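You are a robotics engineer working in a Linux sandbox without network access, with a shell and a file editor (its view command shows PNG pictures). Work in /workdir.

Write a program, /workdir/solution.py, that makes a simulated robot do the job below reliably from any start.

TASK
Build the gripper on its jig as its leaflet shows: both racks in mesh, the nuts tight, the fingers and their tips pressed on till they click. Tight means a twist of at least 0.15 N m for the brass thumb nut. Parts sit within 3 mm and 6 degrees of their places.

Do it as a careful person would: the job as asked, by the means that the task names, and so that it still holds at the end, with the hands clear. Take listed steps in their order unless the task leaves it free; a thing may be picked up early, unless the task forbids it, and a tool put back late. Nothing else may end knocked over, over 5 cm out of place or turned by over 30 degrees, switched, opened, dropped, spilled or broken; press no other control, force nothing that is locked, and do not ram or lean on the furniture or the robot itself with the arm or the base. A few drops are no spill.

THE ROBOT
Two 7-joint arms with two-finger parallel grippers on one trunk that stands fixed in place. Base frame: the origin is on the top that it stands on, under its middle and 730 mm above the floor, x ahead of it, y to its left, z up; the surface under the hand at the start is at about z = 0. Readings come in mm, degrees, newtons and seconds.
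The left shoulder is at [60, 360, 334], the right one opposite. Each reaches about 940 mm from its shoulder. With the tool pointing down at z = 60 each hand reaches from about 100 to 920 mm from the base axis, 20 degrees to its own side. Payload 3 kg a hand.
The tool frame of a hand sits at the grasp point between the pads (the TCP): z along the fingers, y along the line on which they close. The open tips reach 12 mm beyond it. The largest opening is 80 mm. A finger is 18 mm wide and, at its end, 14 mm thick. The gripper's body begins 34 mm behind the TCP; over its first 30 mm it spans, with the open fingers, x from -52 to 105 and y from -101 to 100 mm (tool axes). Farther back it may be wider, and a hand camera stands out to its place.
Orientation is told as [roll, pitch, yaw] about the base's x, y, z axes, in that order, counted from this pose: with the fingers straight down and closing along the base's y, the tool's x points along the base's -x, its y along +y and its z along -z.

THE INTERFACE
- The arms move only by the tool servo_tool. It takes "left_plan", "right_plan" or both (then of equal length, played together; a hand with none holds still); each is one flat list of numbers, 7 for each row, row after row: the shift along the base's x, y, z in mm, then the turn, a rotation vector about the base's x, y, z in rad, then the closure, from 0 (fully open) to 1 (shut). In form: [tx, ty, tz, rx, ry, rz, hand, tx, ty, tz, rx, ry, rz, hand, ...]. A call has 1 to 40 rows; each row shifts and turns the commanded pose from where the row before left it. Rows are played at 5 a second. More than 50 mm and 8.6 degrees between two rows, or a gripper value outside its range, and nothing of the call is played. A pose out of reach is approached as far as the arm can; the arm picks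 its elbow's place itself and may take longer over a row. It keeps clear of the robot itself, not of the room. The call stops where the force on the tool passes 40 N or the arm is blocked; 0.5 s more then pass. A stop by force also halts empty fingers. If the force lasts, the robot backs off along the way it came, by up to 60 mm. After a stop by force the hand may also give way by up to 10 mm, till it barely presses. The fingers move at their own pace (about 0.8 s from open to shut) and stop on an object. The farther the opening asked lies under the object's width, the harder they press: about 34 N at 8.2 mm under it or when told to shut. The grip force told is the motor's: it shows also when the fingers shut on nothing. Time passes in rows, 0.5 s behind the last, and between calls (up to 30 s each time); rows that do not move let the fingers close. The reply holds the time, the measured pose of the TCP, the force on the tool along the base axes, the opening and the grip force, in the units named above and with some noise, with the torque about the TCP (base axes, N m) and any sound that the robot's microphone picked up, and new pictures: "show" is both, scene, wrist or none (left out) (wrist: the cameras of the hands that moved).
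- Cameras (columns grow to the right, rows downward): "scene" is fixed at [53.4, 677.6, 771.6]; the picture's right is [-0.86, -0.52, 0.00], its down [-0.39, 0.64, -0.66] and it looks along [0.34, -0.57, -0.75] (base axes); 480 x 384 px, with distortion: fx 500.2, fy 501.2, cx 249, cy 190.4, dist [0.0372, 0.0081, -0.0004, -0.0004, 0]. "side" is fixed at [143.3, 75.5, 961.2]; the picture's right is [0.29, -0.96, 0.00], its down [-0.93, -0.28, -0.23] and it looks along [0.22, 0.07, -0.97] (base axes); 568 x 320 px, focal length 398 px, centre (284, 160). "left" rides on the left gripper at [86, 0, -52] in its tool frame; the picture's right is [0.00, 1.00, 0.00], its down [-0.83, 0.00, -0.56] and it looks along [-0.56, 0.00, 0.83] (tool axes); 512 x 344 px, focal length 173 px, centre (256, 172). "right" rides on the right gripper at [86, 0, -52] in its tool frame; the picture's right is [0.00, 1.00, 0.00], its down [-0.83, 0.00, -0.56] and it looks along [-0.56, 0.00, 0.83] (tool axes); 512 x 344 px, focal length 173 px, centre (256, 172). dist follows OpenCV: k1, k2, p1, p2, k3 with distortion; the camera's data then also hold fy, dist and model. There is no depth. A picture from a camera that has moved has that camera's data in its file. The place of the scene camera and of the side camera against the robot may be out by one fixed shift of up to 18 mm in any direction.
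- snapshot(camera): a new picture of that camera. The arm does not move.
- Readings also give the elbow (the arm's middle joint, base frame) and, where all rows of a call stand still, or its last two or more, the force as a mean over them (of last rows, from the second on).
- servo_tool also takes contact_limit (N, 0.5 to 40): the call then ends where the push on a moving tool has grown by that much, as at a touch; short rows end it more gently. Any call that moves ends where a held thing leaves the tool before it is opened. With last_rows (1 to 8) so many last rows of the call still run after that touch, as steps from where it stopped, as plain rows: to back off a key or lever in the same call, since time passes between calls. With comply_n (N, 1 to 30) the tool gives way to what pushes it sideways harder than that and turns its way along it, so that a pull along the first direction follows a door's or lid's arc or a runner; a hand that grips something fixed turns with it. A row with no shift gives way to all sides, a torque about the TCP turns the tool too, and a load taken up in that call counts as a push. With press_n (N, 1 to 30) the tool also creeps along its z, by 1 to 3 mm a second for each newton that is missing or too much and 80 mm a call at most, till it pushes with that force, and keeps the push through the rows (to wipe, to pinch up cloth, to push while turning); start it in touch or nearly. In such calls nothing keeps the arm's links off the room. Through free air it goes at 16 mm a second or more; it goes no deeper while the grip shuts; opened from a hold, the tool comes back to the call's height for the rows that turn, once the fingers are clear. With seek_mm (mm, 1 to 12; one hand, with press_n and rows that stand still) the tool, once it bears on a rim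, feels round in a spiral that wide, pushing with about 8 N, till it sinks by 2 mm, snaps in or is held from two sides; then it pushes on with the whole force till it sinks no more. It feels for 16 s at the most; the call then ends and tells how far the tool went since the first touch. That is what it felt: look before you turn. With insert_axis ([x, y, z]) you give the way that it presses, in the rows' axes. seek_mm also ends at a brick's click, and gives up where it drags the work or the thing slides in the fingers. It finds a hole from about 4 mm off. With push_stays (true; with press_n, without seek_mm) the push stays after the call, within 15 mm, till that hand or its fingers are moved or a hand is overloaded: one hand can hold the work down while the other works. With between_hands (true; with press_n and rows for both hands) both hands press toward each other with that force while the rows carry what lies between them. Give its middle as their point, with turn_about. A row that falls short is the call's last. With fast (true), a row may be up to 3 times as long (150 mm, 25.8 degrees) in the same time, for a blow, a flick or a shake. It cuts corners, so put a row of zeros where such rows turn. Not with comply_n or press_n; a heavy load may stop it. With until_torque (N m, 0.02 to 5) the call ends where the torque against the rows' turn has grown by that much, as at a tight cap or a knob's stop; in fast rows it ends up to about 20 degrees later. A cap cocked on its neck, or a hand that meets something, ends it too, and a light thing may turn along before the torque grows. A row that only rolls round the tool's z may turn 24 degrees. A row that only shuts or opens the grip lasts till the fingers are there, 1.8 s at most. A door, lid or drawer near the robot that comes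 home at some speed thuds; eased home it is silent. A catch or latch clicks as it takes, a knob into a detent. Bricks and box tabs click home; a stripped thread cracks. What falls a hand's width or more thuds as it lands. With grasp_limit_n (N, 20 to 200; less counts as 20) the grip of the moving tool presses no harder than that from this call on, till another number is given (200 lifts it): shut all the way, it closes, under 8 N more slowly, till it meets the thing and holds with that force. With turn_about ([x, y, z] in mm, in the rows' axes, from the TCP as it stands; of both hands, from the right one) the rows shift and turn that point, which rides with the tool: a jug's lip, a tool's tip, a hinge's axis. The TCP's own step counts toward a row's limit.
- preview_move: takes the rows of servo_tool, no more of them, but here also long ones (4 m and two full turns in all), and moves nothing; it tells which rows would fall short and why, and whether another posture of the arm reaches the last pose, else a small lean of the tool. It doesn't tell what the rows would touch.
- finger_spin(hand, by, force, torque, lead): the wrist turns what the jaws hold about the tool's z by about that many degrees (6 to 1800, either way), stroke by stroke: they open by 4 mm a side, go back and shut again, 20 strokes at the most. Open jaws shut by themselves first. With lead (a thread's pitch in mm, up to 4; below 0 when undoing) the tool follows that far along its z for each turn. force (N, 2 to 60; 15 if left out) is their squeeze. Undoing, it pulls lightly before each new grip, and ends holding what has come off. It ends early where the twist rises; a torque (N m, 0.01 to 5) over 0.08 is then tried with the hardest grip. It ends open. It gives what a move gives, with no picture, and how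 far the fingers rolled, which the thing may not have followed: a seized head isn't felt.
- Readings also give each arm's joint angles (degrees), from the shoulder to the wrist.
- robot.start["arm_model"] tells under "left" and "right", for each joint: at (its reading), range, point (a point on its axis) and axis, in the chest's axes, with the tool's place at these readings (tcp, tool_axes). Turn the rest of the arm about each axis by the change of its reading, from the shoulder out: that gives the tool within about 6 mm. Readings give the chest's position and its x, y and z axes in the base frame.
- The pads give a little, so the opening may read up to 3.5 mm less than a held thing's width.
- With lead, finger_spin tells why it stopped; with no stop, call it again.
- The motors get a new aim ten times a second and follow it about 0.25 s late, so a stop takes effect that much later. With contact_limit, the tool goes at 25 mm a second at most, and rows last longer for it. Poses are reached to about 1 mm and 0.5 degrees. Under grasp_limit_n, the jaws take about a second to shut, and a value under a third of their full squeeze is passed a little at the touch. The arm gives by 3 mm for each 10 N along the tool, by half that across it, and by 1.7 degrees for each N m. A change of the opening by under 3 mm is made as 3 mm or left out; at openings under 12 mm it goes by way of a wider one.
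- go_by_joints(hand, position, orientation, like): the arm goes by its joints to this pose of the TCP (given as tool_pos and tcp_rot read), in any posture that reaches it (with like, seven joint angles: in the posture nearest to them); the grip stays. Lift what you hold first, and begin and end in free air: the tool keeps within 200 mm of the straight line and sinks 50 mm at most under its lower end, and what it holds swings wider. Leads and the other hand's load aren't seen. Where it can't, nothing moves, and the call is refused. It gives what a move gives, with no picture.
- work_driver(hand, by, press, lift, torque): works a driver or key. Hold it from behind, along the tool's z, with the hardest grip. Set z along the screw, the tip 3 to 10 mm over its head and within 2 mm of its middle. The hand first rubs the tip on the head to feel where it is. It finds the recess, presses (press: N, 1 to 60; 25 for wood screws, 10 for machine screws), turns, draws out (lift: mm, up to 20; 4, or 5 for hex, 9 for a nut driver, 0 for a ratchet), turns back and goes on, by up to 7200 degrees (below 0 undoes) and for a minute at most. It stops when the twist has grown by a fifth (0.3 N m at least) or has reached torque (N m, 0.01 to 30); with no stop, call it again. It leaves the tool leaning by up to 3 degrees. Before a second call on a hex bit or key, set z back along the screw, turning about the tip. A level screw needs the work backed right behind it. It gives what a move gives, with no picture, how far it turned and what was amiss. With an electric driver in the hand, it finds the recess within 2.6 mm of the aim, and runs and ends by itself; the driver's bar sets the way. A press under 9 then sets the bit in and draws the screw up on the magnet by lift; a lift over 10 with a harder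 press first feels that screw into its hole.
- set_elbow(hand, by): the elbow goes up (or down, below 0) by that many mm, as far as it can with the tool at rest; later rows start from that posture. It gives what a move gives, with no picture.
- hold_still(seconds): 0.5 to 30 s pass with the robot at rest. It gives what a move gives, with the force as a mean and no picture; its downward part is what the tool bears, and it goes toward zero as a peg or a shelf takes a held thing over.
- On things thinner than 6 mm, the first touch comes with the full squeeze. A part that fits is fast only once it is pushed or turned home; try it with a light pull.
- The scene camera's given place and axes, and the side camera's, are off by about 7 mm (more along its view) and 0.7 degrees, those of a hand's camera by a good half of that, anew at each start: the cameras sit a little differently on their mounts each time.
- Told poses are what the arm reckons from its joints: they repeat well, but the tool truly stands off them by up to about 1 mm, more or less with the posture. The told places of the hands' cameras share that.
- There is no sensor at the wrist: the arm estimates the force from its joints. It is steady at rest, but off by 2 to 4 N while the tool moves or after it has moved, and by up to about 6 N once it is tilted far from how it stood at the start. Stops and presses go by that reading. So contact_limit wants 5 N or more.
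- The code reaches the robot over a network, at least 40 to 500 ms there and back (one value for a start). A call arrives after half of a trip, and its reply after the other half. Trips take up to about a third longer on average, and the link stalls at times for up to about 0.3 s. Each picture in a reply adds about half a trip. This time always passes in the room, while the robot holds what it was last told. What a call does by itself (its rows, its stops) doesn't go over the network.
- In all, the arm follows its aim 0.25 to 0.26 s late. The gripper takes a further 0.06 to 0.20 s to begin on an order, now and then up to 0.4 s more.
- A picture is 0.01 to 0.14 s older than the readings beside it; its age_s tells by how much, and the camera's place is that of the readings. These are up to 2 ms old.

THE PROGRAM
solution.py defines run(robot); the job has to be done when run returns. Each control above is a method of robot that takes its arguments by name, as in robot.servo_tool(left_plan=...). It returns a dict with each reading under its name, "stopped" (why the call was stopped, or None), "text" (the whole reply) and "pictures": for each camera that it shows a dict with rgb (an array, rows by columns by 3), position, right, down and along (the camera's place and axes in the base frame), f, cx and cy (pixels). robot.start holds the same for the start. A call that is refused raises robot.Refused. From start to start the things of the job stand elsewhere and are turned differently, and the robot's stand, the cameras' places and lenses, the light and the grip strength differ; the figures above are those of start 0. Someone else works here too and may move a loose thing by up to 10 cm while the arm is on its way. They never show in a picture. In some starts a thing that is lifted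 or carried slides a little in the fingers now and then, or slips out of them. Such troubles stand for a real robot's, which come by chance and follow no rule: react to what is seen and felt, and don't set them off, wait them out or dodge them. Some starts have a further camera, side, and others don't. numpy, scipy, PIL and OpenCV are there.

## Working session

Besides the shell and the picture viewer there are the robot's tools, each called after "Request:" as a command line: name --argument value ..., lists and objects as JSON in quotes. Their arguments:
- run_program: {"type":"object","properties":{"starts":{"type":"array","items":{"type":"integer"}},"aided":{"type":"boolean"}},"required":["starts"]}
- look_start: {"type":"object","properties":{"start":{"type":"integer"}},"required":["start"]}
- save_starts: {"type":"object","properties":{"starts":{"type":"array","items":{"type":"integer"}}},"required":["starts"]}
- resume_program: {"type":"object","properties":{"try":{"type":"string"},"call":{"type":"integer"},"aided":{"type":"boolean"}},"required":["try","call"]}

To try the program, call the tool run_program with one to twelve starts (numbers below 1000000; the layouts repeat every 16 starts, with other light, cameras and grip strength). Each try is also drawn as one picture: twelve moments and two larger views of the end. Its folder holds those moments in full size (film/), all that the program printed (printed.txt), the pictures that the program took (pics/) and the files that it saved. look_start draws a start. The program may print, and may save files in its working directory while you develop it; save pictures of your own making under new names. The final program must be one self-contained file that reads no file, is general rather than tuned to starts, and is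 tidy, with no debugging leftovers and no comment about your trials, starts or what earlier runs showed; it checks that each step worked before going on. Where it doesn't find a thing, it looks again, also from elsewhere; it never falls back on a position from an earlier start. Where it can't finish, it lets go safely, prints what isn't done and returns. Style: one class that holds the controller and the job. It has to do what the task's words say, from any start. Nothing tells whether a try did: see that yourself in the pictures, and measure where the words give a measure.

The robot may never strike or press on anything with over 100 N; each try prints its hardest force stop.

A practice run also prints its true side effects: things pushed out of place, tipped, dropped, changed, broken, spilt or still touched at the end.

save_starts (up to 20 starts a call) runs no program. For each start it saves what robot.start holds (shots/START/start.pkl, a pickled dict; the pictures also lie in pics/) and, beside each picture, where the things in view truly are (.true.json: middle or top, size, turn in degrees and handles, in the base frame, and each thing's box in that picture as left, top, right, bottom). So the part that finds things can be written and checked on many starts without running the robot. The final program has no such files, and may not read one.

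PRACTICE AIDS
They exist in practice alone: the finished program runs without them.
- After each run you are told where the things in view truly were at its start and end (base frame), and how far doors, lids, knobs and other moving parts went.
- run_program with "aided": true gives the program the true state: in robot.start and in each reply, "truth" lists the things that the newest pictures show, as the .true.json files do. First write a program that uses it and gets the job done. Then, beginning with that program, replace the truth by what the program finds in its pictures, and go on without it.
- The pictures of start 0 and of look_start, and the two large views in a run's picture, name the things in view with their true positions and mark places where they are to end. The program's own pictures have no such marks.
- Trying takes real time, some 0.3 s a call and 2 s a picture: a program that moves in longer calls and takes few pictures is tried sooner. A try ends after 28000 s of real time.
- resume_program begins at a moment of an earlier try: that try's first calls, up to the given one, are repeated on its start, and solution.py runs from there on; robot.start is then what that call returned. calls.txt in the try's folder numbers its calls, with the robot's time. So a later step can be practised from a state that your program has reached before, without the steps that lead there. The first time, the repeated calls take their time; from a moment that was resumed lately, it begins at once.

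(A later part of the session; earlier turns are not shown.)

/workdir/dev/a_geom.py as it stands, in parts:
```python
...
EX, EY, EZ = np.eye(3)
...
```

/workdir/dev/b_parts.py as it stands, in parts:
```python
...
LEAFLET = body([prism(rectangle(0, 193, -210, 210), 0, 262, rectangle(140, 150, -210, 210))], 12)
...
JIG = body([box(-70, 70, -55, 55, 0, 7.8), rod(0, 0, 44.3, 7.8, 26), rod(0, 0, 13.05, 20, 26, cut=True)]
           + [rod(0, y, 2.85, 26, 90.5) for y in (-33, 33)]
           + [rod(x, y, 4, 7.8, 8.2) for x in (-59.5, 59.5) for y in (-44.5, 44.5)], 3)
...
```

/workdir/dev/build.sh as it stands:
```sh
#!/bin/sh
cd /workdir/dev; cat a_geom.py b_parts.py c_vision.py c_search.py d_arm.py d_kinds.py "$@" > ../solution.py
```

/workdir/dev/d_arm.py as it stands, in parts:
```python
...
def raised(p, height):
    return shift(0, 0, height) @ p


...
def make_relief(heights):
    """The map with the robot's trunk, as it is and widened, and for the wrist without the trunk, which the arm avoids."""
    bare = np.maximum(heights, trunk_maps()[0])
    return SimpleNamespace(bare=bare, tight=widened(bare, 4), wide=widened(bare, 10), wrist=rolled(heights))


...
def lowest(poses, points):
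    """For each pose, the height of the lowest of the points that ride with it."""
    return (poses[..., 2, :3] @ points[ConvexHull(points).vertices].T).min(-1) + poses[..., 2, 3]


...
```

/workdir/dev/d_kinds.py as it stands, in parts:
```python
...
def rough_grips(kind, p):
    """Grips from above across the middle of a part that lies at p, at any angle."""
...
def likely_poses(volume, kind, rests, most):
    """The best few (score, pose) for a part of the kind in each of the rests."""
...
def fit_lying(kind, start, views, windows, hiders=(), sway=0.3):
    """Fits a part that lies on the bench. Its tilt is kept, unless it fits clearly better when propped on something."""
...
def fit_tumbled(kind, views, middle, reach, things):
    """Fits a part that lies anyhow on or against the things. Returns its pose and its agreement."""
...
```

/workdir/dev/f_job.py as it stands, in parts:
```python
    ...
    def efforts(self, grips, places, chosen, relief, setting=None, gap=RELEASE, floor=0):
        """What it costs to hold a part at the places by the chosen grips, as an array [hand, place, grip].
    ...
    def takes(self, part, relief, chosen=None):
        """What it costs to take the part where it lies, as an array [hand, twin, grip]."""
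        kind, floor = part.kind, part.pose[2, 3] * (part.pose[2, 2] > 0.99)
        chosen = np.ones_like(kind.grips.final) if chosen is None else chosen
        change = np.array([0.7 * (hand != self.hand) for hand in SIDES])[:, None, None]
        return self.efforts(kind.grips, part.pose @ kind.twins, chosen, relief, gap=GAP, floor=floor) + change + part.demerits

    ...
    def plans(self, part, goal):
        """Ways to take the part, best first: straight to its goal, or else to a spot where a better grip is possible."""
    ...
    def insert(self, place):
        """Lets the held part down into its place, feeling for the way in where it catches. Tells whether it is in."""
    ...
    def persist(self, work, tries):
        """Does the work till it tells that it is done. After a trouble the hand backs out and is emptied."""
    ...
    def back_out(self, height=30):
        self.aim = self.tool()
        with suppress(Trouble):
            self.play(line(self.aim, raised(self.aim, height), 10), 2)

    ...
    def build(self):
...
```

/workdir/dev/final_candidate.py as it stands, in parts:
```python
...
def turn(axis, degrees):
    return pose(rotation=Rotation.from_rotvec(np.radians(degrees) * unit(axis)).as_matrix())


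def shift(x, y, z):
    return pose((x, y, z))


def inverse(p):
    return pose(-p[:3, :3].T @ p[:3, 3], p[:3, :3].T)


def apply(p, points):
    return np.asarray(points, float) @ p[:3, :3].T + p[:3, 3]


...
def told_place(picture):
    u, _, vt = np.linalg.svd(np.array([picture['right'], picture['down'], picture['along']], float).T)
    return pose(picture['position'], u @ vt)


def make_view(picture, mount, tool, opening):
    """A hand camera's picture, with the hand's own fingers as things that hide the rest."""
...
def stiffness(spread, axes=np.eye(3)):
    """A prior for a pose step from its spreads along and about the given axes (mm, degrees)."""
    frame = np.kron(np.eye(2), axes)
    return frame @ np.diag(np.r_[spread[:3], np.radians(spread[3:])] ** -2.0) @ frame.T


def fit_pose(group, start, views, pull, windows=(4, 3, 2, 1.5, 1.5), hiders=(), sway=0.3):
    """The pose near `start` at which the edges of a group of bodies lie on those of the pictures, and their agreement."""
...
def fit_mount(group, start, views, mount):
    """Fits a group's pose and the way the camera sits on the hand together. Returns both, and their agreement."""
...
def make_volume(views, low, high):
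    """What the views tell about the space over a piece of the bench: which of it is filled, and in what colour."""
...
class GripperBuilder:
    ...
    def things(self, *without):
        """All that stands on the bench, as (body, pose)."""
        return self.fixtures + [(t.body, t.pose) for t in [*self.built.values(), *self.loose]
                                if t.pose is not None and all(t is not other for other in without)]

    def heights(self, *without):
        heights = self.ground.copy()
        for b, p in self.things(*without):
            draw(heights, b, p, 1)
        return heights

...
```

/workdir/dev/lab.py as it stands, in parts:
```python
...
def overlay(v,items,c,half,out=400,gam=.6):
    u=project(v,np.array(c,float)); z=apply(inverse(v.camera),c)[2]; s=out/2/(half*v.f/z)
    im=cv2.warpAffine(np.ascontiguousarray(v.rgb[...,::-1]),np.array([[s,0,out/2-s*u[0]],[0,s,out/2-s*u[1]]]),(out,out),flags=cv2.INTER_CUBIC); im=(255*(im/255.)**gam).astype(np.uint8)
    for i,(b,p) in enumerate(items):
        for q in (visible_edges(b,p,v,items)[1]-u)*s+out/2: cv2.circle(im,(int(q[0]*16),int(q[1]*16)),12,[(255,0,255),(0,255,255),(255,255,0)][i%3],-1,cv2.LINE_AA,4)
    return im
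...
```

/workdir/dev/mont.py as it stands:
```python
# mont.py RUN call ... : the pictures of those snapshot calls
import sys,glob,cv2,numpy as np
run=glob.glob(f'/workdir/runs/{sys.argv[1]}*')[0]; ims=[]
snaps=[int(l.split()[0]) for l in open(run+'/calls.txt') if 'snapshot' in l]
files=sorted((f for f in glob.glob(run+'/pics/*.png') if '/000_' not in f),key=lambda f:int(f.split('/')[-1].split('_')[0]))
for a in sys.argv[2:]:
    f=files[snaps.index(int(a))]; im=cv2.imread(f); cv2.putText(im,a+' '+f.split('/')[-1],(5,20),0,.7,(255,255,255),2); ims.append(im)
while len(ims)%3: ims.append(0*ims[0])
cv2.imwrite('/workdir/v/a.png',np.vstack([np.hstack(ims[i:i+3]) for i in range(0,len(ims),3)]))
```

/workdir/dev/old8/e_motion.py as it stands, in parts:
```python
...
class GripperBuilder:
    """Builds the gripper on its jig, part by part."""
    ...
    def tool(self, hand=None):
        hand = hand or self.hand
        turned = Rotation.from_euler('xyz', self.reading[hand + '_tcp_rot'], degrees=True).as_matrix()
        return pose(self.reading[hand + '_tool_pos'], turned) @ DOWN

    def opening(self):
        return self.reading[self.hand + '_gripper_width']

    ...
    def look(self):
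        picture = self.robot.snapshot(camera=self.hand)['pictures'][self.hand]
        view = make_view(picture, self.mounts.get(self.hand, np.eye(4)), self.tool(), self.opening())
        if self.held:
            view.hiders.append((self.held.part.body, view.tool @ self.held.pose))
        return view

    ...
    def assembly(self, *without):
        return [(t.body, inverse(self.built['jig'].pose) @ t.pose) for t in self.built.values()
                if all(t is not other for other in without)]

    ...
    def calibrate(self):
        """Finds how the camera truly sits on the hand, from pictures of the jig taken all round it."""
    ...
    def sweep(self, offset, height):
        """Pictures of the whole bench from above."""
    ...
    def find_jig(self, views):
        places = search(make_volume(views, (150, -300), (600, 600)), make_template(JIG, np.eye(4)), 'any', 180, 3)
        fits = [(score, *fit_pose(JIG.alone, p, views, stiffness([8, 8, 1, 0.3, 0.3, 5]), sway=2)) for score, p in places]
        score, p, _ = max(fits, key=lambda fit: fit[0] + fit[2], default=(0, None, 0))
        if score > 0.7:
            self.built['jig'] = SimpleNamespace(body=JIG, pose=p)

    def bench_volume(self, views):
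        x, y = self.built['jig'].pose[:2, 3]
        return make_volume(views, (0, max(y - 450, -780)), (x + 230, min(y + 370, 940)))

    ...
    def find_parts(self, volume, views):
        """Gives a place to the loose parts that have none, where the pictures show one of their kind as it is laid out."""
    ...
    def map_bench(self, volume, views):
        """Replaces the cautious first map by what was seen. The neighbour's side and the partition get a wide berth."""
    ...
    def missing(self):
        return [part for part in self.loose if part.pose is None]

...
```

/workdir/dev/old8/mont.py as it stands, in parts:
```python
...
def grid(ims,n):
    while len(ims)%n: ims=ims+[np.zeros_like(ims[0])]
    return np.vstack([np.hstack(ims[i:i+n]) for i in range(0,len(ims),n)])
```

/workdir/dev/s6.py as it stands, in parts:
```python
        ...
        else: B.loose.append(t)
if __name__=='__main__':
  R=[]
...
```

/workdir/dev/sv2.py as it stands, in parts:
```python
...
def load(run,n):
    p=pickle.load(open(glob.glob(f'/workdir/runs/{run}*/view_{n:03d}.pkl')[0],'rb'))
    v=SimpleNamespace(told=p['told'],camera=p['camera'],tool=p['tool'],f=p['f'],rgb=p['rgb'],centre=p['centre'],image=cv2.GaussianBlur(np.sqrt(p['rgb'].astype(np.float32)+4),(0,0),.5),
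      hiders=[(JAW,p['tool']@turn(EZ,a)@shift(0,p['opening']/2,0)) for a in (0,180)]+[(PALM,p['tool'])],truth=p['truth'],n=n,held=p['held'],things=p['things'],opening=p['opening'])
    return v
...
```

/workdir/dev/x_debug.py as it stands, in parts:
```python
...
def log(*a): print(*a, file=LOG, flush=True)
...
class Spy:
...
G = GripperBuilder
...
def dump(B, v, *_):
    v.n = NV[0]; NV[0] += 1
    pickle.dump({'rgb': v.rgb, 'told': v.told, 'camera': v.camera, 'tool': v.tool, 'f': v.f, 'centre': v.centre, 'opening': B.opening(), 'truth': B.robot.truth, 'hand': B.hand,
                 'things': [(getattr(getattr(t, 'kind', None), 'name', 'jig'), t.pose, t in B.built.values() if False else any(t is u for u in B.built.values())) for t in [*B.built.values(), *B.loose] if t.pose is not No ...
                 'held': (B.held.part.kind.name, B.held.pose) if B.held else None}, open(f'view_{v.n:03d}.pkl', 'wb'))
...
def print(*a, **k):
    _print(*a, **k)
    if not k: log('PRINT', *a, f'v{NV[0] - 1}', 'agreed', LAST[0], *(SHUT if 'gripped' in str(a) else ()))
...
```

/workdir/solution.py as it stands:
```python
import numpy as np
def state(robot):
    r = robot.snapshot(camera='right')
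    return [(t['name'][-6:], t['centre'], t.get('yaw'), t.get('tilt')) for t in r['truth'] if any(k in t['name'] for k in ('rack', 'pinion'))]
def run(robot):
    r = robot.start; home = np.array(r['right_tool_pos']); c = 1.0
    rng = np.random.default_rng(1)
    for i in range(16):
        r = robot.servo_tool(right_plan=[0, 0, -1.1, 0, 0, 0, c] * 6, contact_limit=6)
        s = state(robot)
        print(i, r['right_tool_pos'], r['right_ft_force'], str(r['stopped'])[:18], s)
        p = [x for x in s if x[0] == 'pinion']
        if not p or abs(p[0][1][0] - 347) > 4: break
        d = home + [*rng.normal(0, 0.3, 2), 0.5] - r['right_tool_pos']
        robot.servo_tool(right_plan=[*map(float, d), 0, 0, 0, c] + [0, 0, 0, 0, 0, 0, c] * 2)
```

View /workdir/v/a.png

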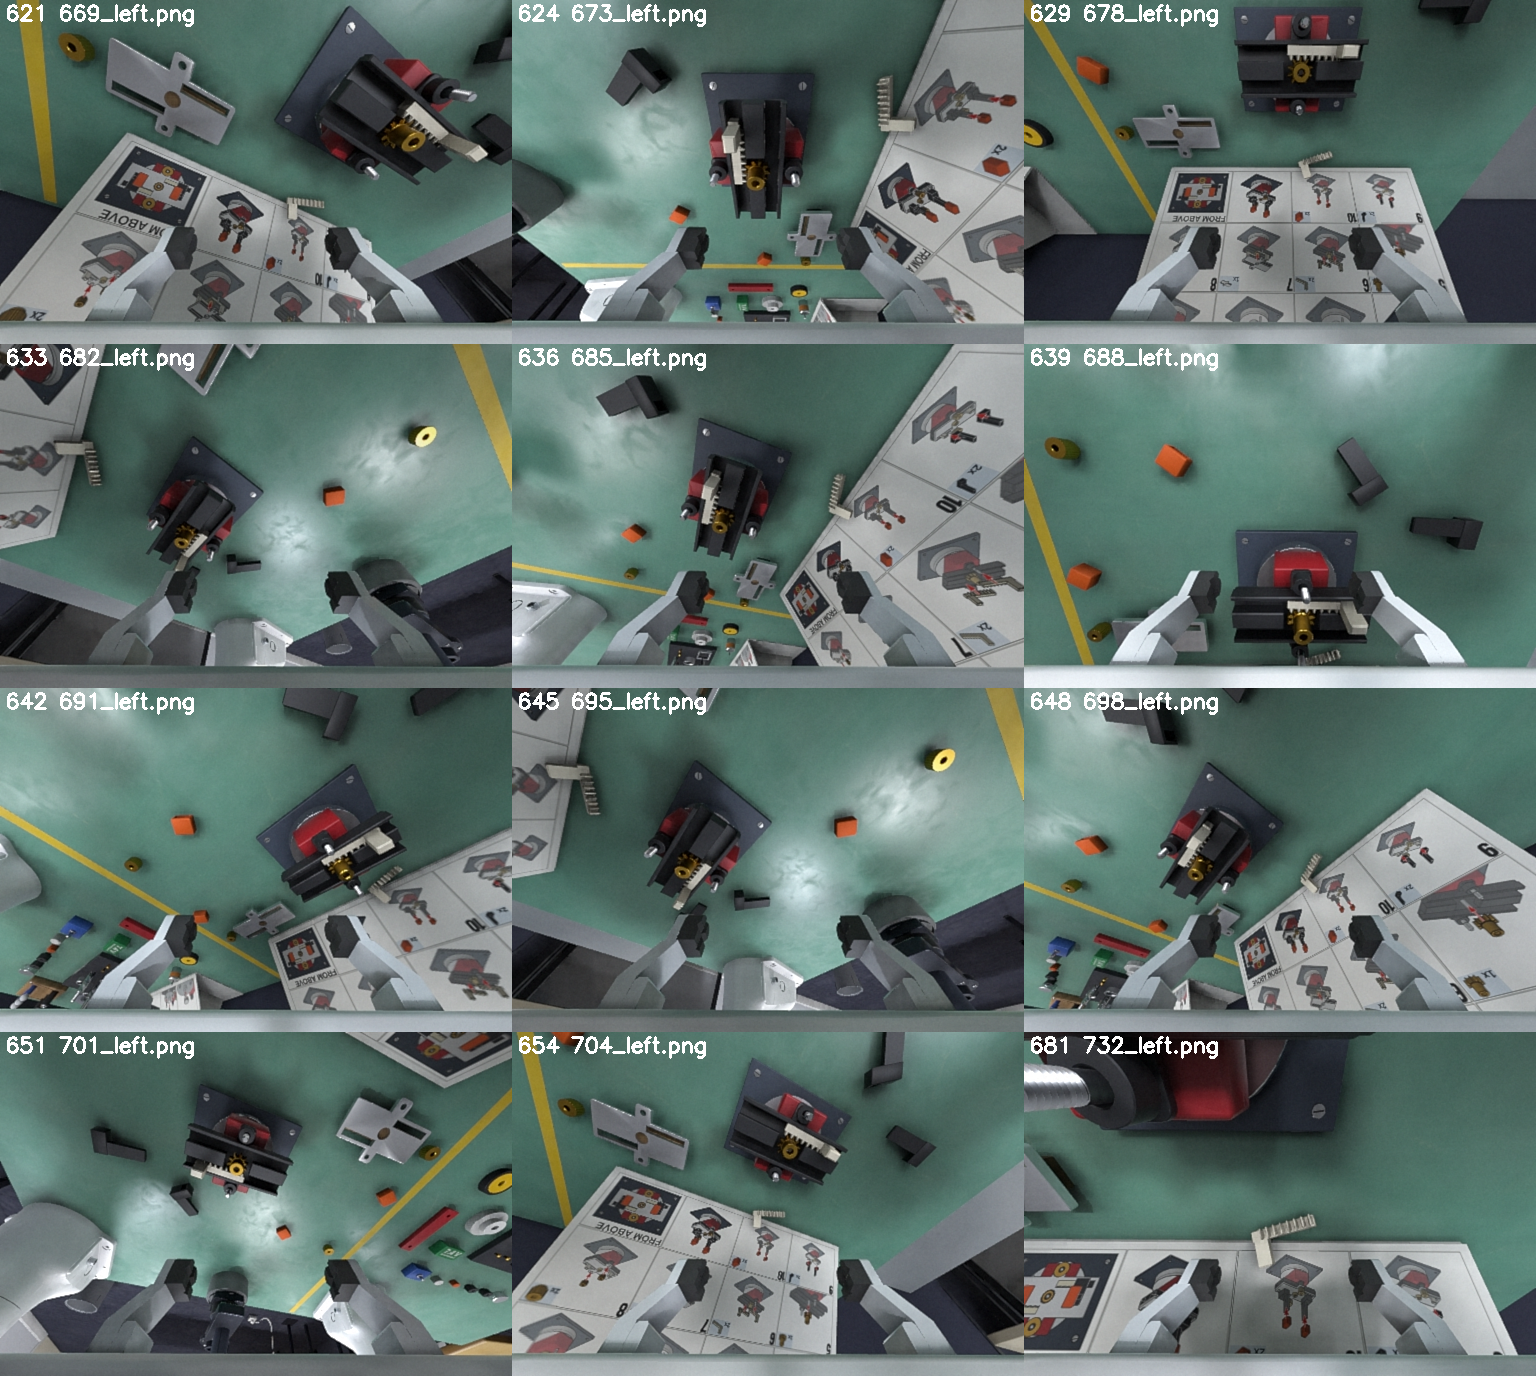

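```bash
cd /workdir/dev; mv mont.py mt.py; cp old8/mont.py mont.py; cat > mk116.py <<'EOF'
import subprocess,zlib,base64,pickle,sys
st=pickle.load(open("/workdir/shots/4/start.pkl",'rb'))
start={k:st[k] for k in st if k not in('pictures','truth')}; start['pictures']={'left':{k:v for k,v in st['pictures']['left'].items() if k!='rgb'}}
blob=base64.b64encode(zlib.compress(pickle.dumps(start))).decode()
subprocess.run(['./build.sh','e_motion.py','f_job.py','x_debug.py'])
open('../solution.py','a').write(f"\nBLOB='{blob}'\n"+'''
import zlib, base64
def run(robot):
    S = pickle.loads(zlib.decompress(base64.b64decode(BLOB)))
    B = G(SimpleNamespace(start=S)); spy = Spy(robot); spy.B = B; B.robot = spy
    B.reading = robot.hold_still(seconds=0.5); B.hand = 'left'; B.aim = B.tool(); B.closure = 1 - B.opening() / 80
    B.built['jig'] = SimpleNamespace(body=JIG, pose=shift(347, 75, 0) @ turn(EZ, -90))
    places = B.places()
    for (name, *_), part in zip(B.steps, list(B.loose)):
        if name in ('motor', 'housing', 'guide', 'pinion', 'second rack'):
            part.pose = places[name]; B.built[name] = part; B.loose = [p for p in B.loose if p is not part]
    B.back_out(60)
    try:
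        B.calibrate()
        views = B.sweep((0, 0), 280); V = B.bench_volume(views); B.find_parts(V, views); B.map_bench(V, views)
        log('missing', [p.kind.name for p in B.missing()], B.fixtures[-1][1][:3, 3])
        for i in range(int(%s)):
            if B.persist(B.advance, 1): break
    except Exception: log(traceback.format_exc()); print(traceback.format_exc()[-500:])
''' % sys.argv[1])
EOF
python mk116.py 3
```

```text
(no output)
```

Request:
resume_program --try "046_start116" --call 614 --aided true

```text
start 116: the program ran to its end; ended at 1437 s after 203 calls; force stops 0; side effects: none; picture: runs/051_start116/film.png
truly, at the start (base frame, mm): gear motor middle [385.0, 220.0, 32.0], turned 108.0 degrees; motor housing middle [236.0, 236.0, 18.0], turned -170.0 degrees; rack guide middle [109.0, 181.0, 7.0], turned -76.0 degrees; brass pinion middle [309.0, 244.0, 12.0], turned 149.0 degrees; slotted cover middle [432.0, -95.0, 15.0], turned -90.0 degrees; toothed rack middle [331.0, 337.0, 16.0], turned 176.0 degrees; toothed rack middle [442.0, 178.0, 16.0], turned 70.0 degrees; brass thumb nut middle [206.0, -162.0, 8.0], turned 157.0 degrees; gripper finger middle [226.0, 133.0, 6.0], turned -145.0 degrees; rubber fingertip middle [352.0, -182.0, 8.0], turned -32.0 degrees; brass thumb nut middle [434.0, -182.0, 8.0], turned 24.0 degrees; gripper finger middle [181.0, 11.0, 6.0], turned -139.0 degrees; rubber fingertip middle [217.0, -53.0, 8.0], turned 142.0 degrees; gripper leaflet middle [596.0, 75.0, 133.0], turned -90.0 degrees
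truly, at the end (base frame, mm): gear motor middle [347.0, 75.0, 52.0], turned 104.0 degrees; motor housing middle [347.0, 74.0, 44.0], turned -90.0 degrees; rack guide middle [346.0, 75.0, 68.0], turned -90.0 degrees; brass pinion middle [183.0, -137.0, 10.0], turned -47.0 degrees; slotted cover middle [432.0, -95.0, 15.0], turned -90.0 degrees; toothed rack middle [333.0, 109.0, 81.0], turned -89.0 degrees; toothed rack middle [394.0, 241.0, 5.0], turned -90.0 degrees; brass thumb nut middle [206.0, -162.0, 8.0], turned 157.0 degrees; gripper finger middle [226.0, 133.0, 6.0], turned -145.0 degrees; rubber fingertip middle [352.0, -182.0, 8.0], turned -32.0 degrees; brass thumb nut middle [434.0, -182.0, 8.0], turned 24.0 degrees; gripper finger middle [290.0, 239.0, 6.0], turned -90.0 degrees; rubber fingertip middle [217.0, -53.0, 8.0], turned 142.0 degrees; gripper leaflet middle [595.0, 76.0, 133.0], turned -90.0 degrees
Trying again: the rack met something over its place.
Trying again: the rack slipped out of the fingers.
```

```bash
cd /workdir; cut -c1-220 runs/051_start116/log.txt | head -70
```

```text
calibrate left [-2.8 -1.5 -5.   0.2 -0.1 -0.2] jig [ 347.6   75.6    0.1    0.     0.5 -179.8]
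missing [] [500.   77.    0.8]
  refit rack v15 [ 0.6 -0.3  0.4  0.   0.   0. ] 0.68 est-true [0.7 0.3 1. ] yaw 109.1/109.0 tilt 0.0/0
  take True 0  lean 22.0 w 11.1 spot [] #60
  held v17 [-1.   0.4 -1.2  0.1 -0.1 -0.2] 0.77 0.38 est-true [0.3 0.8 1.5] yaw -89.7/-90.0 tilt 0.0/0
  assembly [-0.2  0.2  0.3  0.   0.1  0. ] seat [ 0.  -0.3 -0.  -0.  -0.   0.2] 0.78
    sink (28.6, 3) True at [-0.5 -0.1 32.6 -0.  -0.3 -0.2]
PRINT Trying again: the rack met something over its place. v17 agreed 0.78
  set_down [397. 263.  64.] #77
calibrate right [ 0.3 -6.5 -1.7  0.  -0.3  0.2] jig [ 347.3   74.5    1.7   -0.2    0.  -179.9]
  refit rack v25 [ 0.9 -0.6  1.6 -0.  -0.   0.4] 0.77 est-true [ 1.4 -0.1  1.6] yaw -89.6/-90.0 tilt 0.0/0
  take True 1  lean 0.0 w 11.1 spot [] #115
  held v27 [-0.1  0.5 -0.2 -0.1  0.1  0.1] 0.74 0.31 est-true [ 0.5 -0.3  1.8] yaw -89.8/-90.0 tilt 0.3/0
  assembly [ 0.2  0.   0.2  0.   0.  -0.1] seat [ 0.1 -0.1 -0.  -0.  -0.   0. ] 0.71
    sink (28.6, 3) False at [-1.  -0.3 31.2 -0.2  0.3  0. ]
  held v28 [ 0.1  0.3  0.1 -0.   0.   0. ] 0.69 0.43 est-true [ 0.8 -0.   1.9] yaw -89.7/-90.0 tilt 0.5/1
  assembly [-0.   0.1  0.5 -0.1  0.2 -0.1] seat [ 0.1 -0.1  0.  -0.1 -0.   0.1] 0.64
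    sink (20.6, 1.2) True at [-1.4  0.7 29.1 -0.1  0.1 -0. ]
   #131 8 3 z 127.4 F [0.2, 0.9, 7.5] w 11.1 | the right tool went since the first touch: [-0.5, 2.0, -1.8]
    push (8,) at [-4.5  0.2 27.  -0.1  0.4  0.7]
   #132 12 4 z 126.1 F [-0.3, 0.6, 7.0] w 11.1 | the right tool went since the first touch: [-2.7, 2.9, -1.5]
    push (12,) at [-7.4 -2.7 25.7 -0.1  0.4 -0.1]
  held v30 [-0.3  0.  -0.5 -0.1  0.1  0.1] 0.66 0.35 est-true [ 1.7 -0.6  1.5] yaw -89.6/-90.0 tilt 0.6/1
  assembly [ 0.3  0.   0.4  0.  -0.5 -0.2] seat [-0.  -0.1 -0.  -0.  -0.  -0.1] 0.7
    sink (28.6, 3) False at [-0.6 -0.5 28.5 -0.3 -0.2  0.2]
  held v31 [-0.1  0.1 -0.2 -0.   0.   0. ] 0.73 0.37 est-true [ 1.3 -0.5  1.9] yaw -89.7/-90.0 tilt 0.4/0
  assembly [ 0.4  0.1  0.4  0.1 -0.5  0. ] seat [-0.   0.  -0.  -0.  -0.  -0.1] 0.71
    sink (20.6, 1.2) False at [-0.6  0.2 20.5 -0.2  0.3  0.1]
    sink (3, 2.5) True at [-0.6  0.5  8.8 -0.2  0.3  0.1]
   #150 8 3 z 107.0 F [-1.2, 3.9, 8.0] w 11.3 | the right tool went since the first touch: [1.6, 0.1, -1.0]
    push (8,) at [-1.6  2.9  7.4  0.2  0.4  1.6]
   #151 12 4 z 106.9 F [0.6, 1.0, 7.7] w 11.3 | the right tool went since the first touch: [-3.7, 5.3, -0.4]
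    push (12,) at [-6.5 -1.4  7.4 -0.   0.2 -0.1]
   #154 z 95.0 F [1.1, 0.4, -0.5] w 0.0 | stopped in row 19: the held thing left the tool
  lose rack [364. 238.  95.] from jig [ 17. 164.]
PRINT Trying again: the rack slipped out of the fingers. v31 agreed 0.71
  rest tumbled rack [382. 221.   8.] [0. 1. 0.] 0.48
  rest rack [382. 221.   7.] [-0.  1. -0.] est-true [ 1.2 -1.   2.2] yaw 31.9/32.0 tilt 90.1/90 v39
find_again missing [] v39 #180
  refit rack v41 [ 0.1  0.2  0.1 -0.   0.   0.2] 0.54 est-true [ 1.3 -0.8  2.4] yaw 32.1/32.0 tilt 90.1/90
  take True 1  lean 0.0 w 8.9 spot [array([411., 239.])] #195
  set_down [406. 231.  47.] #202
```

```bash
cd /workdir/dev; cat s6.py | head -40; cat t6.py | head -20; cat > s9.py <<'EOF'
import sys,glob,json,pickle,cv2
sys.path.insert(0,'/workdir/dev')
from lab import *
exec(open('e_motion.py').read()+open('f_job.py').read())
run='/workdir/runs/046_start116'
snaps=[int(l.split()[0]) for l in open(run+'/calls.txt') if 'snapshot' in l]
files=sorted((f for f in glob.glob(run+'/pics/*.png') if '/000_' not in f),key=lambda f:int(f.split('/')[-1].split('_')[0]))
st=pickle.load(open("/workdir/shots/4/start.pkl",'rb'))
B=GripperBuilder(SimpleNamespace(start=st,Refused=Trouble))
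def V(call,opening=80):
    f=files[snaps.index(call)]; p=json.load(open(f[:-3]+'json')); p['rgb']=cv2.imread(f)[...,::-1].copy()
    return make_view(p,B.mounts.get('left',np.eye(4)),told_place(p)@inverse(B.lens),opening)
if __name__=='__main__':
    sw=[V(c,4) for c in snaps[:8]]; B.find_jig(sw); jig=B.built['jig'].pose
    vs=[V(c) for c in snaps[8:14]]
    jig,mount,a=max((fit_mount(B.assembly(),jig,vs,shift(*g)) for g in product((-4,0,4),(-4,0,4),(-9,0,9))),key=lambda f:f[2]); print(jig[:3,3],mount[:3,3],a)
    B.mounts['left']=mount; B.built['jig'].pose=jig
    sw=[V(c,4) for c in snaps[:8]]; vol=B.bench_volume(sw); B.find_parts(vol,sw); B.map_bench(vol,sw)
    pickle.dump((jig,mount,B.ground,B.mat,[(b is LEAFLET,p) for b,p in B.fixtures],[p.pose for p in B.loose]),open('s9.pkl','wb'))
    print([p[:3,3] for b,p in B.fixtures])
EOF
python s9.py
```

```text
# s6.py RUNS: jaw refits offline against the truth
import subprocess; subprocess.run('cat a_geom.py b_parts.py c_vision.py c_search.py d_arm.py d_kinds.py e_motion.py f_job.py > /tmp/cur.py',shell=True)
import sys,glob,pickle,os,time; sys.path.insert(0,'/tmp')
from cur import *
from sv2 import load,KB
np.set_printoptions(precision=1,suppress=True,linewidth=200)
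B=GripperBuilder(SimpleNamespace(start=pickle.load(open('/workdir/shots/0/start.pkl','rb'))))
KINDS={k.name:k for _,k,_,_ in B.steps}
CENTRE = {'rack': ('toothed rack', (0, 0, 16)), 'finger': ('gripper finger', (0, -8.8, 31)), 'tip': ('rubber fingertip', (0, 0, 11)),'cover': ('slotted cover', (0, 0, 3))}
def err(v,k,p):
    c=apply(p,CENTRE[k][1]); T=[t for t in v.truth if t['name']==CENTRE[k][0]]
    if not T: return np.full(3,np.nan)
    t=min(T,key=lambda t:np.linalg.norm(c-t['centre'])); e=c-t['centre']
    return e if np.linalg.norm(e)<30 else np.full(3,np.nan)
def state(v):
    names=iter(s[0] for s in B.steps); B.built={}; B.loose=[]
    for k,p,b in v.things:
        t=SimpleNamespace(body=KB[k],pose=p,kind=KINDS.get(k))
        if k=='jig': B.built['jig']=t; B.jig_as_seen={'left':p}
        elif b: B.built[next(names)]=t
        else: B.loose.append(t)
if __name__=='__main__':
  R=[]
  for d in sorted(sum((glob.glob(f'/workdir/runs/{r}*') for r in sys.argv[1:]),[])):
    run=os.path.basename(d); N=len(glob.glob(d+'/view_*.pkl')); V=[]
    for n in range(N):
        try: V.append(load(run,n))
        except Exception: V.append(None)
    n=0; count=0
    while n<N-3:
        vs=V[n:n+3]
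        if all(v and v.held and v.held[0] in('tip','finger') for v in vs) and count<6:
            count+=1
            for v in vs: v.hiders.append((KB[v.held[0]],v.tool@v.held[1]))
            state(vs[0]); k=vs[0].held[0]; seatname=('second' if 'first '+k in B.built else 'first')+(' rack' if k=='finger' else ' finger')
            t0=time.time(); B.refit_assembly(vs[:2],B.built[seatname]); B.refit_assembly([vs[0],vs[2]],B.built[seatname]); t0=time.time()-t0
            sk=seatname.split()[1]; new=err(vs[2],sk,B.built[seatname].pose); held=err(vs[2],k,vs[2].tool@vs[2].held[1])
            nxt=V[n+3]; old=np.full(3,np.nan)
            state(vs[2]); old=err(vs[2],sk,B.built[seatname].pose)
            print(run,n+2,seatname,'old',old-held,'new',new-held,f'{t0:.1f}s'); R.append(np.r_[old-held,new-held]); n+=3
from lab import *
import json
exec(open('/workdir/dev/e_motion.py').read()+open('/workdir/dev/f_job.py').read())
def fake(k):
    run=SURV[k]; n=int(run.split('start')[1])%16
    st=pickle.load(open(f'/workdir/shots/{n}/start.pkl','rb')); B=GripperBuilder(SimpleNamespace(start=st,Refused=Trouble))
    vs=LV(run+'/survey',pickle.load(open('mounts.pkl','rb'))[run]); B.find_jig(vs); V=B.bench_volume(vs); B.find_parts(V,vs); B.map_bench(V,vs); return B,vs
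def simulate(B):
    def take(part,plan):
        g=part.kind.grips.tools[plan.grip]; B.hand=list(SIDES)[plan.hand]; B.cur=part,g
        print(f' {part.kind.name[:4]} {B.hand[0]}{lean_of(part.pose@plan.twin@g):.0f}',end=''); return True
    def set_down(spots):
        part,g=B.cur; part.pose=spots[0]; print(f'>{lean_of(spots[0]@g):.0f}@{spots[0][0,3]:.0f},{spots[0][1,3]:.0f}({len(spots)})',end='')
    def fit(name,seat,offset,twins):
        if not len(twins): return False
        part,g=B.cur; part.pose=seat.pose@offset; B.built[name]=B.loose.pop([x is part for x in B.loose].index(True)); print(f'>{lean_of(g):.0f};',end=''); return True
    B.take,B.set_down,B.fit=take,set_down,fit; B.study=lambda p:0; B.back_out=B.find_again=lambda:0
    B.persist(B.make_room,6); print(' |',end='')
    for step in B.steps:
        if not B.persist(lambda:B.work_on(*step),4): print('FAIL',step[0],[p.pose[:2,3].round() for p in B.loose if p.kind is step[1] and p.pose is not None]); break
[347.33  75.98  -1.06] [-3.15 -2.02 -4.67] 0.811792
[array([431.49, -94.2 ,  12.32]), array([499.91,  75.46,   1.24])]
```

```bash
cd /workdir/dev; cat > s10.py <<'EOF'
from s9 import *
jig,mount,B.ground,B.mat,fx,poses=pickle.load(open('s9.pkl','rb'))
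B.mounts['left']=mount; B.built['jig']=SimpleNamespace(body=JIG,pose=jig); B.fixtures=[(LEAFLET if t else BLOCK,p) for t,p in fx]
places=B.places()
for (name,*_),part,p in zip(B.steps,list(B.loose),poses):
    part.pose=p
    if name in ('motor','housing','guide','pinion','second rack'):
        part.pose=places[name]; B.built[name]=part; B.loose=[q for q in B.loose if q is not part]
rack=B.loose[0]; rack.pose=None
def show(p): return f"{apply(p,(0,0,16))} z{p[:3,2].round(2).tolist()} x{p[:3,0].round(2).tolist()}"
if __name__=='__main__':
    vs=[V(c) for c in (681,685,688,691)]
    p,a=fit_tumbled(rack.kind,vs,np.array([488,117,15.]),70,B.things()); print('tumbled',show(p),a)
    vol=make_volume(vs,np.array([400,30]),np.array([580,210]))
    for s,q in likely_poses(vol,rack.kind,rack.kind.rests,3):
        q,b=fit_lying(rack.kind,q,vs,(5,3,2,1.5),B.things()); print('  lying',round(s,2),show(q),round(b,2))
    rack.pose=p; pickle.dump(p,open('s10.pkl','wb'))
    relief=make_relief(B.heights(rack))
    print('takes',np.isfinite(B.takes(rack,relief)).sum((1,2)))
    g=rough_grips(rack.kind,p); c=B.efforts(g,p[None],g.widths<80-GAP,relief,gap=GAP); print('rough',np.isfinite(c).sum((1,2)))
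    print('plans',len(list(B.plans(rack,places['first rack']))))
    cv2.imwrite('../v/a.png',grid([overlay(v,[(RACK,p)],(488,117,15),60,400) for v in vs],4))
EOF
python s10.py
```

```text
tumbled [484.19 117.46  15.14] z[0.15, 0.1, 0.98] x[-0.35, 0.94, -0.05] 0.30640993
  lying 0.53 [505.76 161.29  17.24] z[-0.0, 0.0, 1.0] x[0.0, -1.0, 0.0] 0.29
  lying 0.54 [483.06 116.07  16.43] z[-0.0, -0.0, 1.0] x[0.34, -0.94, -0.0] 0.22
  lying 0.51 [505.8  181.74  17.14] z[0.0, 0.0, 1.0] x[-0.01, -1.0, 0.0] 0.38
  lying 0.57 [473.12 112.55   4.97] z[-0.94, -0.35, -0.0] x[0.35, -0.94, 0.0] 0.25
  lying 0.38 [493.45  77.43   4.71] z[-1.0, -0.0, -0.0] x[0.0, -1.0, -0.0] 0.35
  lying 0.33 [493.33 161.07   4.06] z[-1.0, -0.0, -0.0] x[0.0, -1.0, -0.0] 0.37
  lying 0.51 [490.61 121.98   4.31] z[0.81, 0.58, -0.11] x[0.58, -0.82, 0.0] 0.17
  lying 0.39 [498.15  83.63   3.59] z[-0.63, -0.77, -0.11] x[-0.77, 0.63, -0.0] 0.27
  lying 0.38 [515.85 167.31   4.48] z[0.99, -0.0, -0.11] x[-0.0, -1.0, -0.0] 0.58
takes [10 10]
rough [0 0]
plans 12
```

View /workdir/v/a.png

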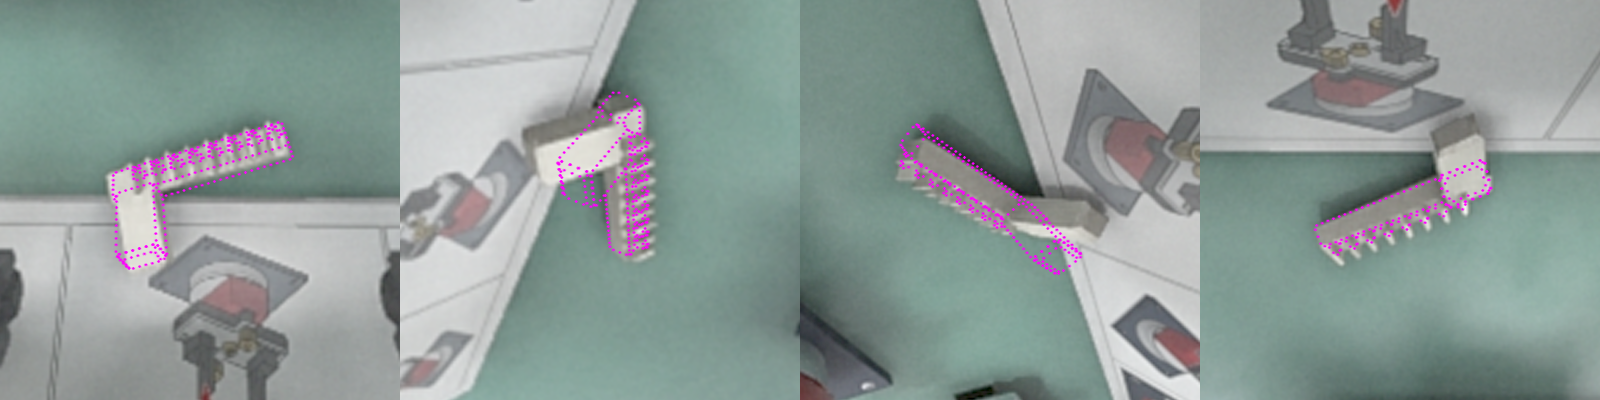

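```bash
cd /workdir/dev; cat > s11.py <<'EOF'
from s10 import *
p0=pickle.load(open('s10.pkl','rb')); vs=[V(c) for c in (681,685,688,691)]
fits=[]
for a in (-60,-45,-30,-15,15,30):
    q=p0@turn(EX,-a); q=raised(q,-lowest(q,RACK.hull))
    q,b=fit_pose(RACK.alone,q,vs,stiffness([4,4,4,8,8,8]),(5,4,3,2,1.5,1.5),B.things()); print(a,show(q),round(b,2)); fits.append((b,q))
p=max(fits,key=lambda f:f[0])[1]; rack.pose=p; pickle.dump(p,open('s11.pkl','wb'))
print('lying refit',fit_lying(rack.kind,p,vs,(6,4,3,2,1.5,1.5),B.things(rack))[1])
relief=make_relief(B.heights(rack))
print('takes',np.isfinite(B.takes(rack,relief)).sum((1,2)))
g=rough_grips(rack.kind,p); c=B.efforts(g,p[None],g.widths<80-GAP,relief,gap=GAP); print('rough',np.isfinite(c).sum((1,2)))
for pl in B.plans(rack,places['first rack']): t=p@pl.twin@pl.grip; print(pl.hand,t[:3,3],t[:3,2],t[:3,1],pl.width,len(pl.spots))
cv2.imwrite('../v/a.png',grid([overlay(v,[(RACK,p)],(488,117,15),60,400) for v in vs],4))
EOF
python s11.py
```

```text
-60 [494.98 119.08  14.02] z[0.83, 0.23, 0.51] x[-0.28, 0.96, 0.03] 0.26
-45 [494.17 119.25  13.14] z[0.84, 0.26, 0.47] x[-0.29, 0.96, -0.02] 0.27
-30 [490.84 119.15  18.51] z[0.59, 0.24, 0.77] x[-0.37, 0.93, -0.0] 0.4
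-15 [486.68 118.36  17.34] z[0.33, 0.16, 0.93] x[-0.38, 0.92, -0.03] 0.37
15 [481.3  116.44  16.18] z[-0.05, 0.12, 0.99] x[-0.28, 0.95, -0.13] 0.28
30 [476.93 114.25  16.17] z[-0.28, -0.07, 0.96] x[-0.35, 0.94, -0.03] 0.28
lying refit 0.37799948
takes [0 0]
rough [0 0]
```

View /workdir/v/a.png

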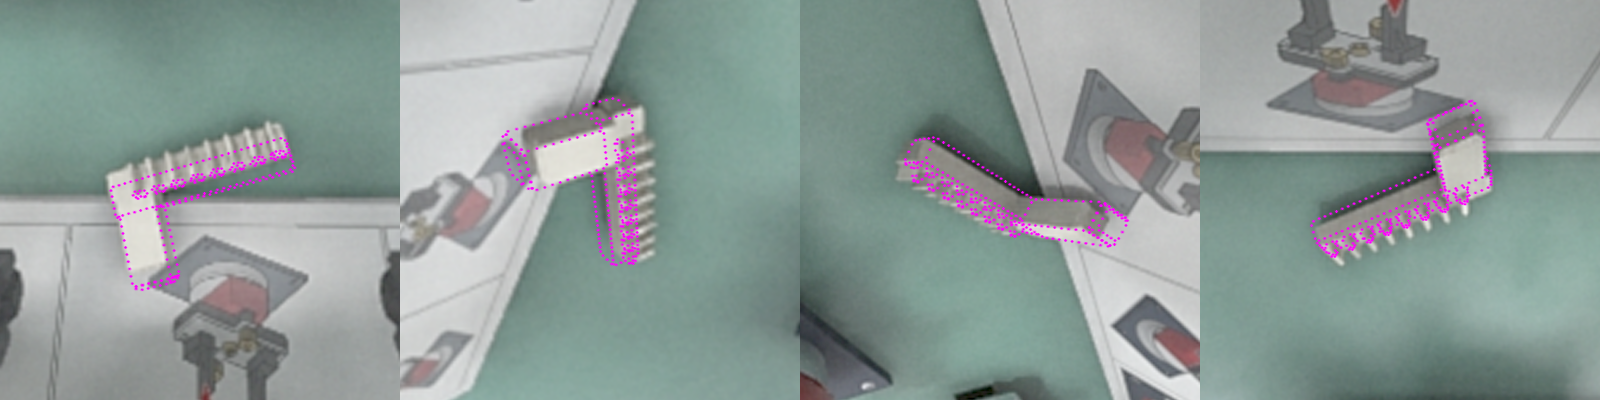

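```bash
cd /workdir; cat > probe_t.py <<'EOF'
import numpy as np
TOUCH = %s
def state(robot):
    r = robot.snapshot(camera='right')
    T = r['truth']
    p = [t for t in T if 'pinion' in t['name']]; k = [t for t in T if 'toothed' in t['name'] and abs(t['centre'][0] - 361) < 8]
    return np.array([*p[0]['centre'], p[0]['yaw'], *k[0]['centre'], k[0]['yaw']]) if p and k else None
def run(robot):
    r = robot.start; home = np.array(r['right_tool_pos']); c = 1.0
    rng = np.random.default_rng(2); last = state(robot); jumps = 0
    for i in range(70):
        d = home + [*rng.normal(0, 0.35, 2), 3.5] - r['right_tool_pos']
        r = robot.servo_tool(right_plan=[*map(float, d), 0, 0, 0, c] + [0, 0, 0, 0, 0, 0, c] * 2)
        r = robot.servo_tool(right_plan=[0, 0, -1.1, 0, 0, 0, c] * (9 if TOUCH else 3), contact_limit=6)
        s = state(robot)
        if s is None or abs(s[2] - 77) > 2: print(i, 'ejected', s); return
        if np.abs(s - last)[[4, 5, 6, 7]].max() > 1.5: print(i, r['right_tool_pos'][2], s - last); jumps += 1
        last = s
    print('jumps', jumps, r['right_tool_pos'], last)
EOF
sed 's/%s/True/' probe_t.py > solution.py
```

```text
(no output)
```

Request:
resume_program --try "046_start116" --call 375 --aided true

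```text
start 116: the program ran to its end; ended at 669 s after 79 calls; force stops 0; side effects: gr rack0 is still touched; picture: runs/052_start116/film.png
truly, at the start (base frame, mm): gear motor middle [385.0, 220.0, 32.0], turned 108.0 degrees; motor housing middle [236.0, 236.0, 18.0], turned -170.0 degrees; rack guide middle [109.0, 181.0, 7.0], turned -76.0 degrees; brass pinion middle [309.0, 244.0, 12.0], turned 149.0 degrees; slotted cover middle [432.0, -95.0, 15.0], turned -90.0 degrees; toothed rack middle [331.0, 337.0, 16.0], turned 176.0 degrees; toothed rack middle [442.0, 178.0, 16.0], turned 70.0 degrees; brass thumb nut middle [206.0, -162.0, 8.0], turned 157.0 degrees; gripper finger middle [226.0, 133.0, 6.0], turned -145.0 degrees; rubber fingertip middle [352.0, -182.0, 8.0], turned -32.0 degrees; brass thumb nut middle [434.0, -182.0, 8.0], turned 24.0 degrees; gripper finger middle [181.0, 11.0, 6.0], turned -139.0 degrees; rubber fingertip middle [217.0, -53.0, 8.0], turned 142.0 degrees; gripper leaflet middle [596.0, 75.0, 133.0], turned -90.0 degrees
truly, at the end (base frame, mm): motor housing middle [347.0, 76.0, 44.0], turned -90.0 degrees; rack guide middle [347.0, 75.0, 68.0], turned -90.0 degrees; brass pinion middle [362.0, 68.0, 80.0], turned -141.0 degrees; slotted cover middle [432.0, -95.0, 15.0], turned -90.0 degrees; toothed rack middle [333.0, 90.0, 81.0], turned -90.0 degrees; toothed rack middle [396.0, 188.0, 22.0], turned 92.0 degrees; brass thumb nut middle [206.0, -162.0, 8.0], turned 157.0 degrees; gripper finger middle [226.0, 133.0, 6.0], turned -145.0 degrees; rubber fingertip middle [352.0, -182.0, 8.0], turned -32.0 degrees; brass thumb nut middle [434.0, -182.0, 8.0], turned 24.0 degrees;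 gripper finger middle [181.0, 11.0, 6.0], turned -139.0 degrees; rubber fingertip middle [217.0, -53.0, 8.0], turned 142.0 degrees; gripper leaflet middle [596.0, 75.0, 133.0], turned -90.0 degrees; motor bridge middle [317.0, -315.0, 5.0], turned -90.0 degrees
25 ejected None
```

```bash
cd /workdir; sed 's/%s/False/' probe_t.py > solution.py
```

```text
(no output)
```

Request:
resume_program --try "046_start116" --call 375 --aided true

```text
start 116: the program ran to its end; ended at 634 s after 67 calls; force stops 0; side effects: gr rack0 is still touched; picture: runs/053_start116/film.png
truly, at the start (base frame, mm): gear motor middle [385.0, 220.0, 32.0], turned 108.0 degrees; motor housing middle [236.0, 236.0, 18.0], turned -170.0 degrees; rack guide middle [109.0, 181.0, 7.0], turned -76.0 degrees; brass pinion middle [309.0, 244.0, 12.0], turned 149.0 degrees; slotted cover middle [432.0, -95.0, 15.0], turned -90.0 degrees; toothed rack middle [331.0, 337.0, 16.0], turned 176.0 degrees; toothed rack middle [442.0, 178.0, 16.0], turned 70.0 degrees; brass thumb nut middle [206.0, -162.0, 8.0], turned 157.0 degrees; gripper finger middle [226.0, 133.0, 6.0], turned -145.0 degrees; rubber fingertip middle [352.0, -182.0, 8.0], turned -32.0 degrees; brass thumb nut middle [434.0, -182.0, 8.0], turned 24.0 degrees; gripper finger middle [181.0, 11.0, 6.0], turned -139.0 degrees; rubber fingertip middle [217.0, -53.0, 8.0], turned 142.0 degrees; gripper leaflet middle [596.0, 75.0, 133.0], turned -90.0 degrees
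truly, at the end (base frame, mm): motor housing middle [347.0, 76.0, 44.0], turned -90.0 degrees; rack guide middle [347.0, 75.0, 68.0], turned -90.0 degrees; brass pinion middle [347.0, 74.0, 77.0], turned -136.0 degrees; slotted cover middle [432.0, -95.0, 15.0], turned -90.0 degrees; toothed rack middle [333.0, 91.0, 82.0], turned -90.0 degrees; toothed rack middle [369.0, 110.0, 85.0], turned -95.0 degrees; brass thumb nut middle [206.0, -162.0, 8.0], turned 157.0 degrees; gripper finger middle [226.0, 133.0, 6.0], turned -145.0 degrees; rubber fingertip middle [352.0, -182.0, 8.0], turned -32.0 degrees; brass thumb nut middle [434.0, -182.0, 8.0], turned 24.0 degrees; gripper finger middle [181.0, 11.0, 6.0], turned -139.0 degrees; rubber fingertip middle [217.0, -53.0, 8.0], turned 142.0 degrees; gripper leaflet middle [596.0, 75.0, 133.0], turned -90.0 degrees; motor bridge middle [317.0, -315.0, 5.0], turned -90.0 degrees
21 ejected [ 346.   77.   90. -113.  367.   85.  106.  112.]
```

```bash
cd /workdir; cp dev/final_candidate.py solution.py
```

```text
(no output)
```

```bash
cd /workdir; cat > probe_t.py <<'EOF'
import numpy as np
BX, BY = %s
def state(robot):
    r = robot.snapshot(camera='right')
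    T = r['truth']
    p = [t for t in T if 'pinion' in t['name']]; k = [t for t in T if 'toothed' in t['name'] and abs(t['centre'][0] - 361) < 8]
    return np.array([*p[0]['centre'], p[0]['yaw'], *k[0]['centre'], k[0]['yaw']]) if p and k else None
def run(robot):
    r = robot.start; home = np.array(r['right_tool_pos']); c = 1.0
    rng = np.random.default_rng(3); last = state(robot); jumps = 0; P = []
    for i in range(60):
        d = home + [BX + rng.normal(0, 0.15), BY + rng.normal(0, 0.3), 3.5] - r['right_tool_pos']
        r = robot.servo_tool(right_plan=[*map(float, d), 0, 0, 0, c] + [0, 0, 0, 0, 0, 0, c] * 2); up = np.array(r['right_tool_pos']) - home
        r = robot.servo_tool(right_plan=[0, 0, -1.1, 0, 0, 0, c] * 3, contact_limit=6)
        s = state(robot); P.append(np.array(r['right_tool_pos']) - home)
        if s is None or abs(s[2] - 77) > 2: print(i, 'ejected', up.round(1), P[-1].round(1), r['right_ft_force'], 'mean', np.mean(P, 0).round(1), last); return
        if np.abs(s - last)[[4, 5, 6, 7]].max() > 1.5: print(i, P[-1].round(1), s - last); jumps += 1
        last = s
    print('jumps', jumps, 'mean', np.mean(P, 0).round(1), r['right_ft_force'], last)
EOF
sed 's/%s/0.9, 0/' probe_t.py > solution.py
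```

```text
(no output)
```

Request:
resume_program --try "046_start116" --call 375 --aided true

```text
start 116: the program ran to its end; ended at 739 s after 181 calls; force stops 0; side effects: gr rack0 is still touched; picture: runs/054_start116/film.png
truly, at the start (base frame, mm): gear motor middle [385.0, 220.0, 32.0], turned 108.0 degrees; motor housing middle [236.0, 236.0, 18.0], turned -170.0 degrees; rack guide middle [109.0, 181.0, 7.0], turned -76.0 degrees; brass pinion middle [309.0, 244.0, 12.0], turned 149.0 degrees; slotted cover middle [432.0, -95.0, 15.0], turned -90.0 degrees; toothed rack middle [331.0, 337.0, 16.0], turned 176.0 degrees; toothed rack middle [442.0, 178.0, 16.0], turned 70.0 degrees; brass thumb nut middle [206.0, -162.0, 8.0], turned 157.0 degrees; gripper finger middle [226.0, 133.0, 6.0], turned -145.0 degrees; rubber fingertip middle [352.0, -182.0, 8.0], turned -32.0 degrees; brass thumb nut middle [434.0, -182.0, 8.0], turned 24.0 degrees; gripper finger middle [181.0, 11.0, 6.0], turned -139.0 degrees; rubber fingertip middle [217.0, -53.0, 8.0], turned 142.0 degrees; gripper leaflet middle [596.0, 75.0, 133.0], turned -90.0 degrees
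truly, at the end (base frame, mm): motor housing middle [348.0, 75.0, 44.0], turned -90.0 degrees; rack guide middle [348.0, 75.0, 68.0], turned -90.0 degrees; brass pinion middle [348.0, 75.0, 77.0], turned -125.0 degrees; slotted cover middle [432.0, -95.0, 15.0], turned -90.0 degrees; toothed rack middle [334.0, 90.0, 83.0], turned -90.0 degrees; toothed rack middle [361.0, 60.0, 81.0], turned 90.0 degrees; brass thumb nut middle [206.0, -162.0, 8.0], turned 157.0 degrees; gripper finger middle [226.0, 133.0, 6.0], turned -145.0 degrees; rubber fingertip middle [352.0, -182.0, 8.0], turned -32.0 degrees; brass thumb nut middle [434.0, -182.0, 8.0], turned 24.0 degrees; gripper finger middle [181.0, 11.0, 6.0], turned -139.0 degrees; rubber fingertip middle [217.0, -53.0, 8.0], turned 142.0 degrees; gripper leaflet middle [596.0, 75.0, 133.0], turned -90.0 degrees; motor bridge middle [317.0, -315.0, 5.0], turned -90.0 degrees
jumps 0 mean [ 0.9 -0.   0.2] [0.8, 0.6, 0.8] [ 348.   75.   77. -125.  361.   60.   81.   90.]
```

```bash
cd /workdir; sed 's/%s/-0.7, 0/' probe_t.py > solution.py
```

```text
(no output)
```

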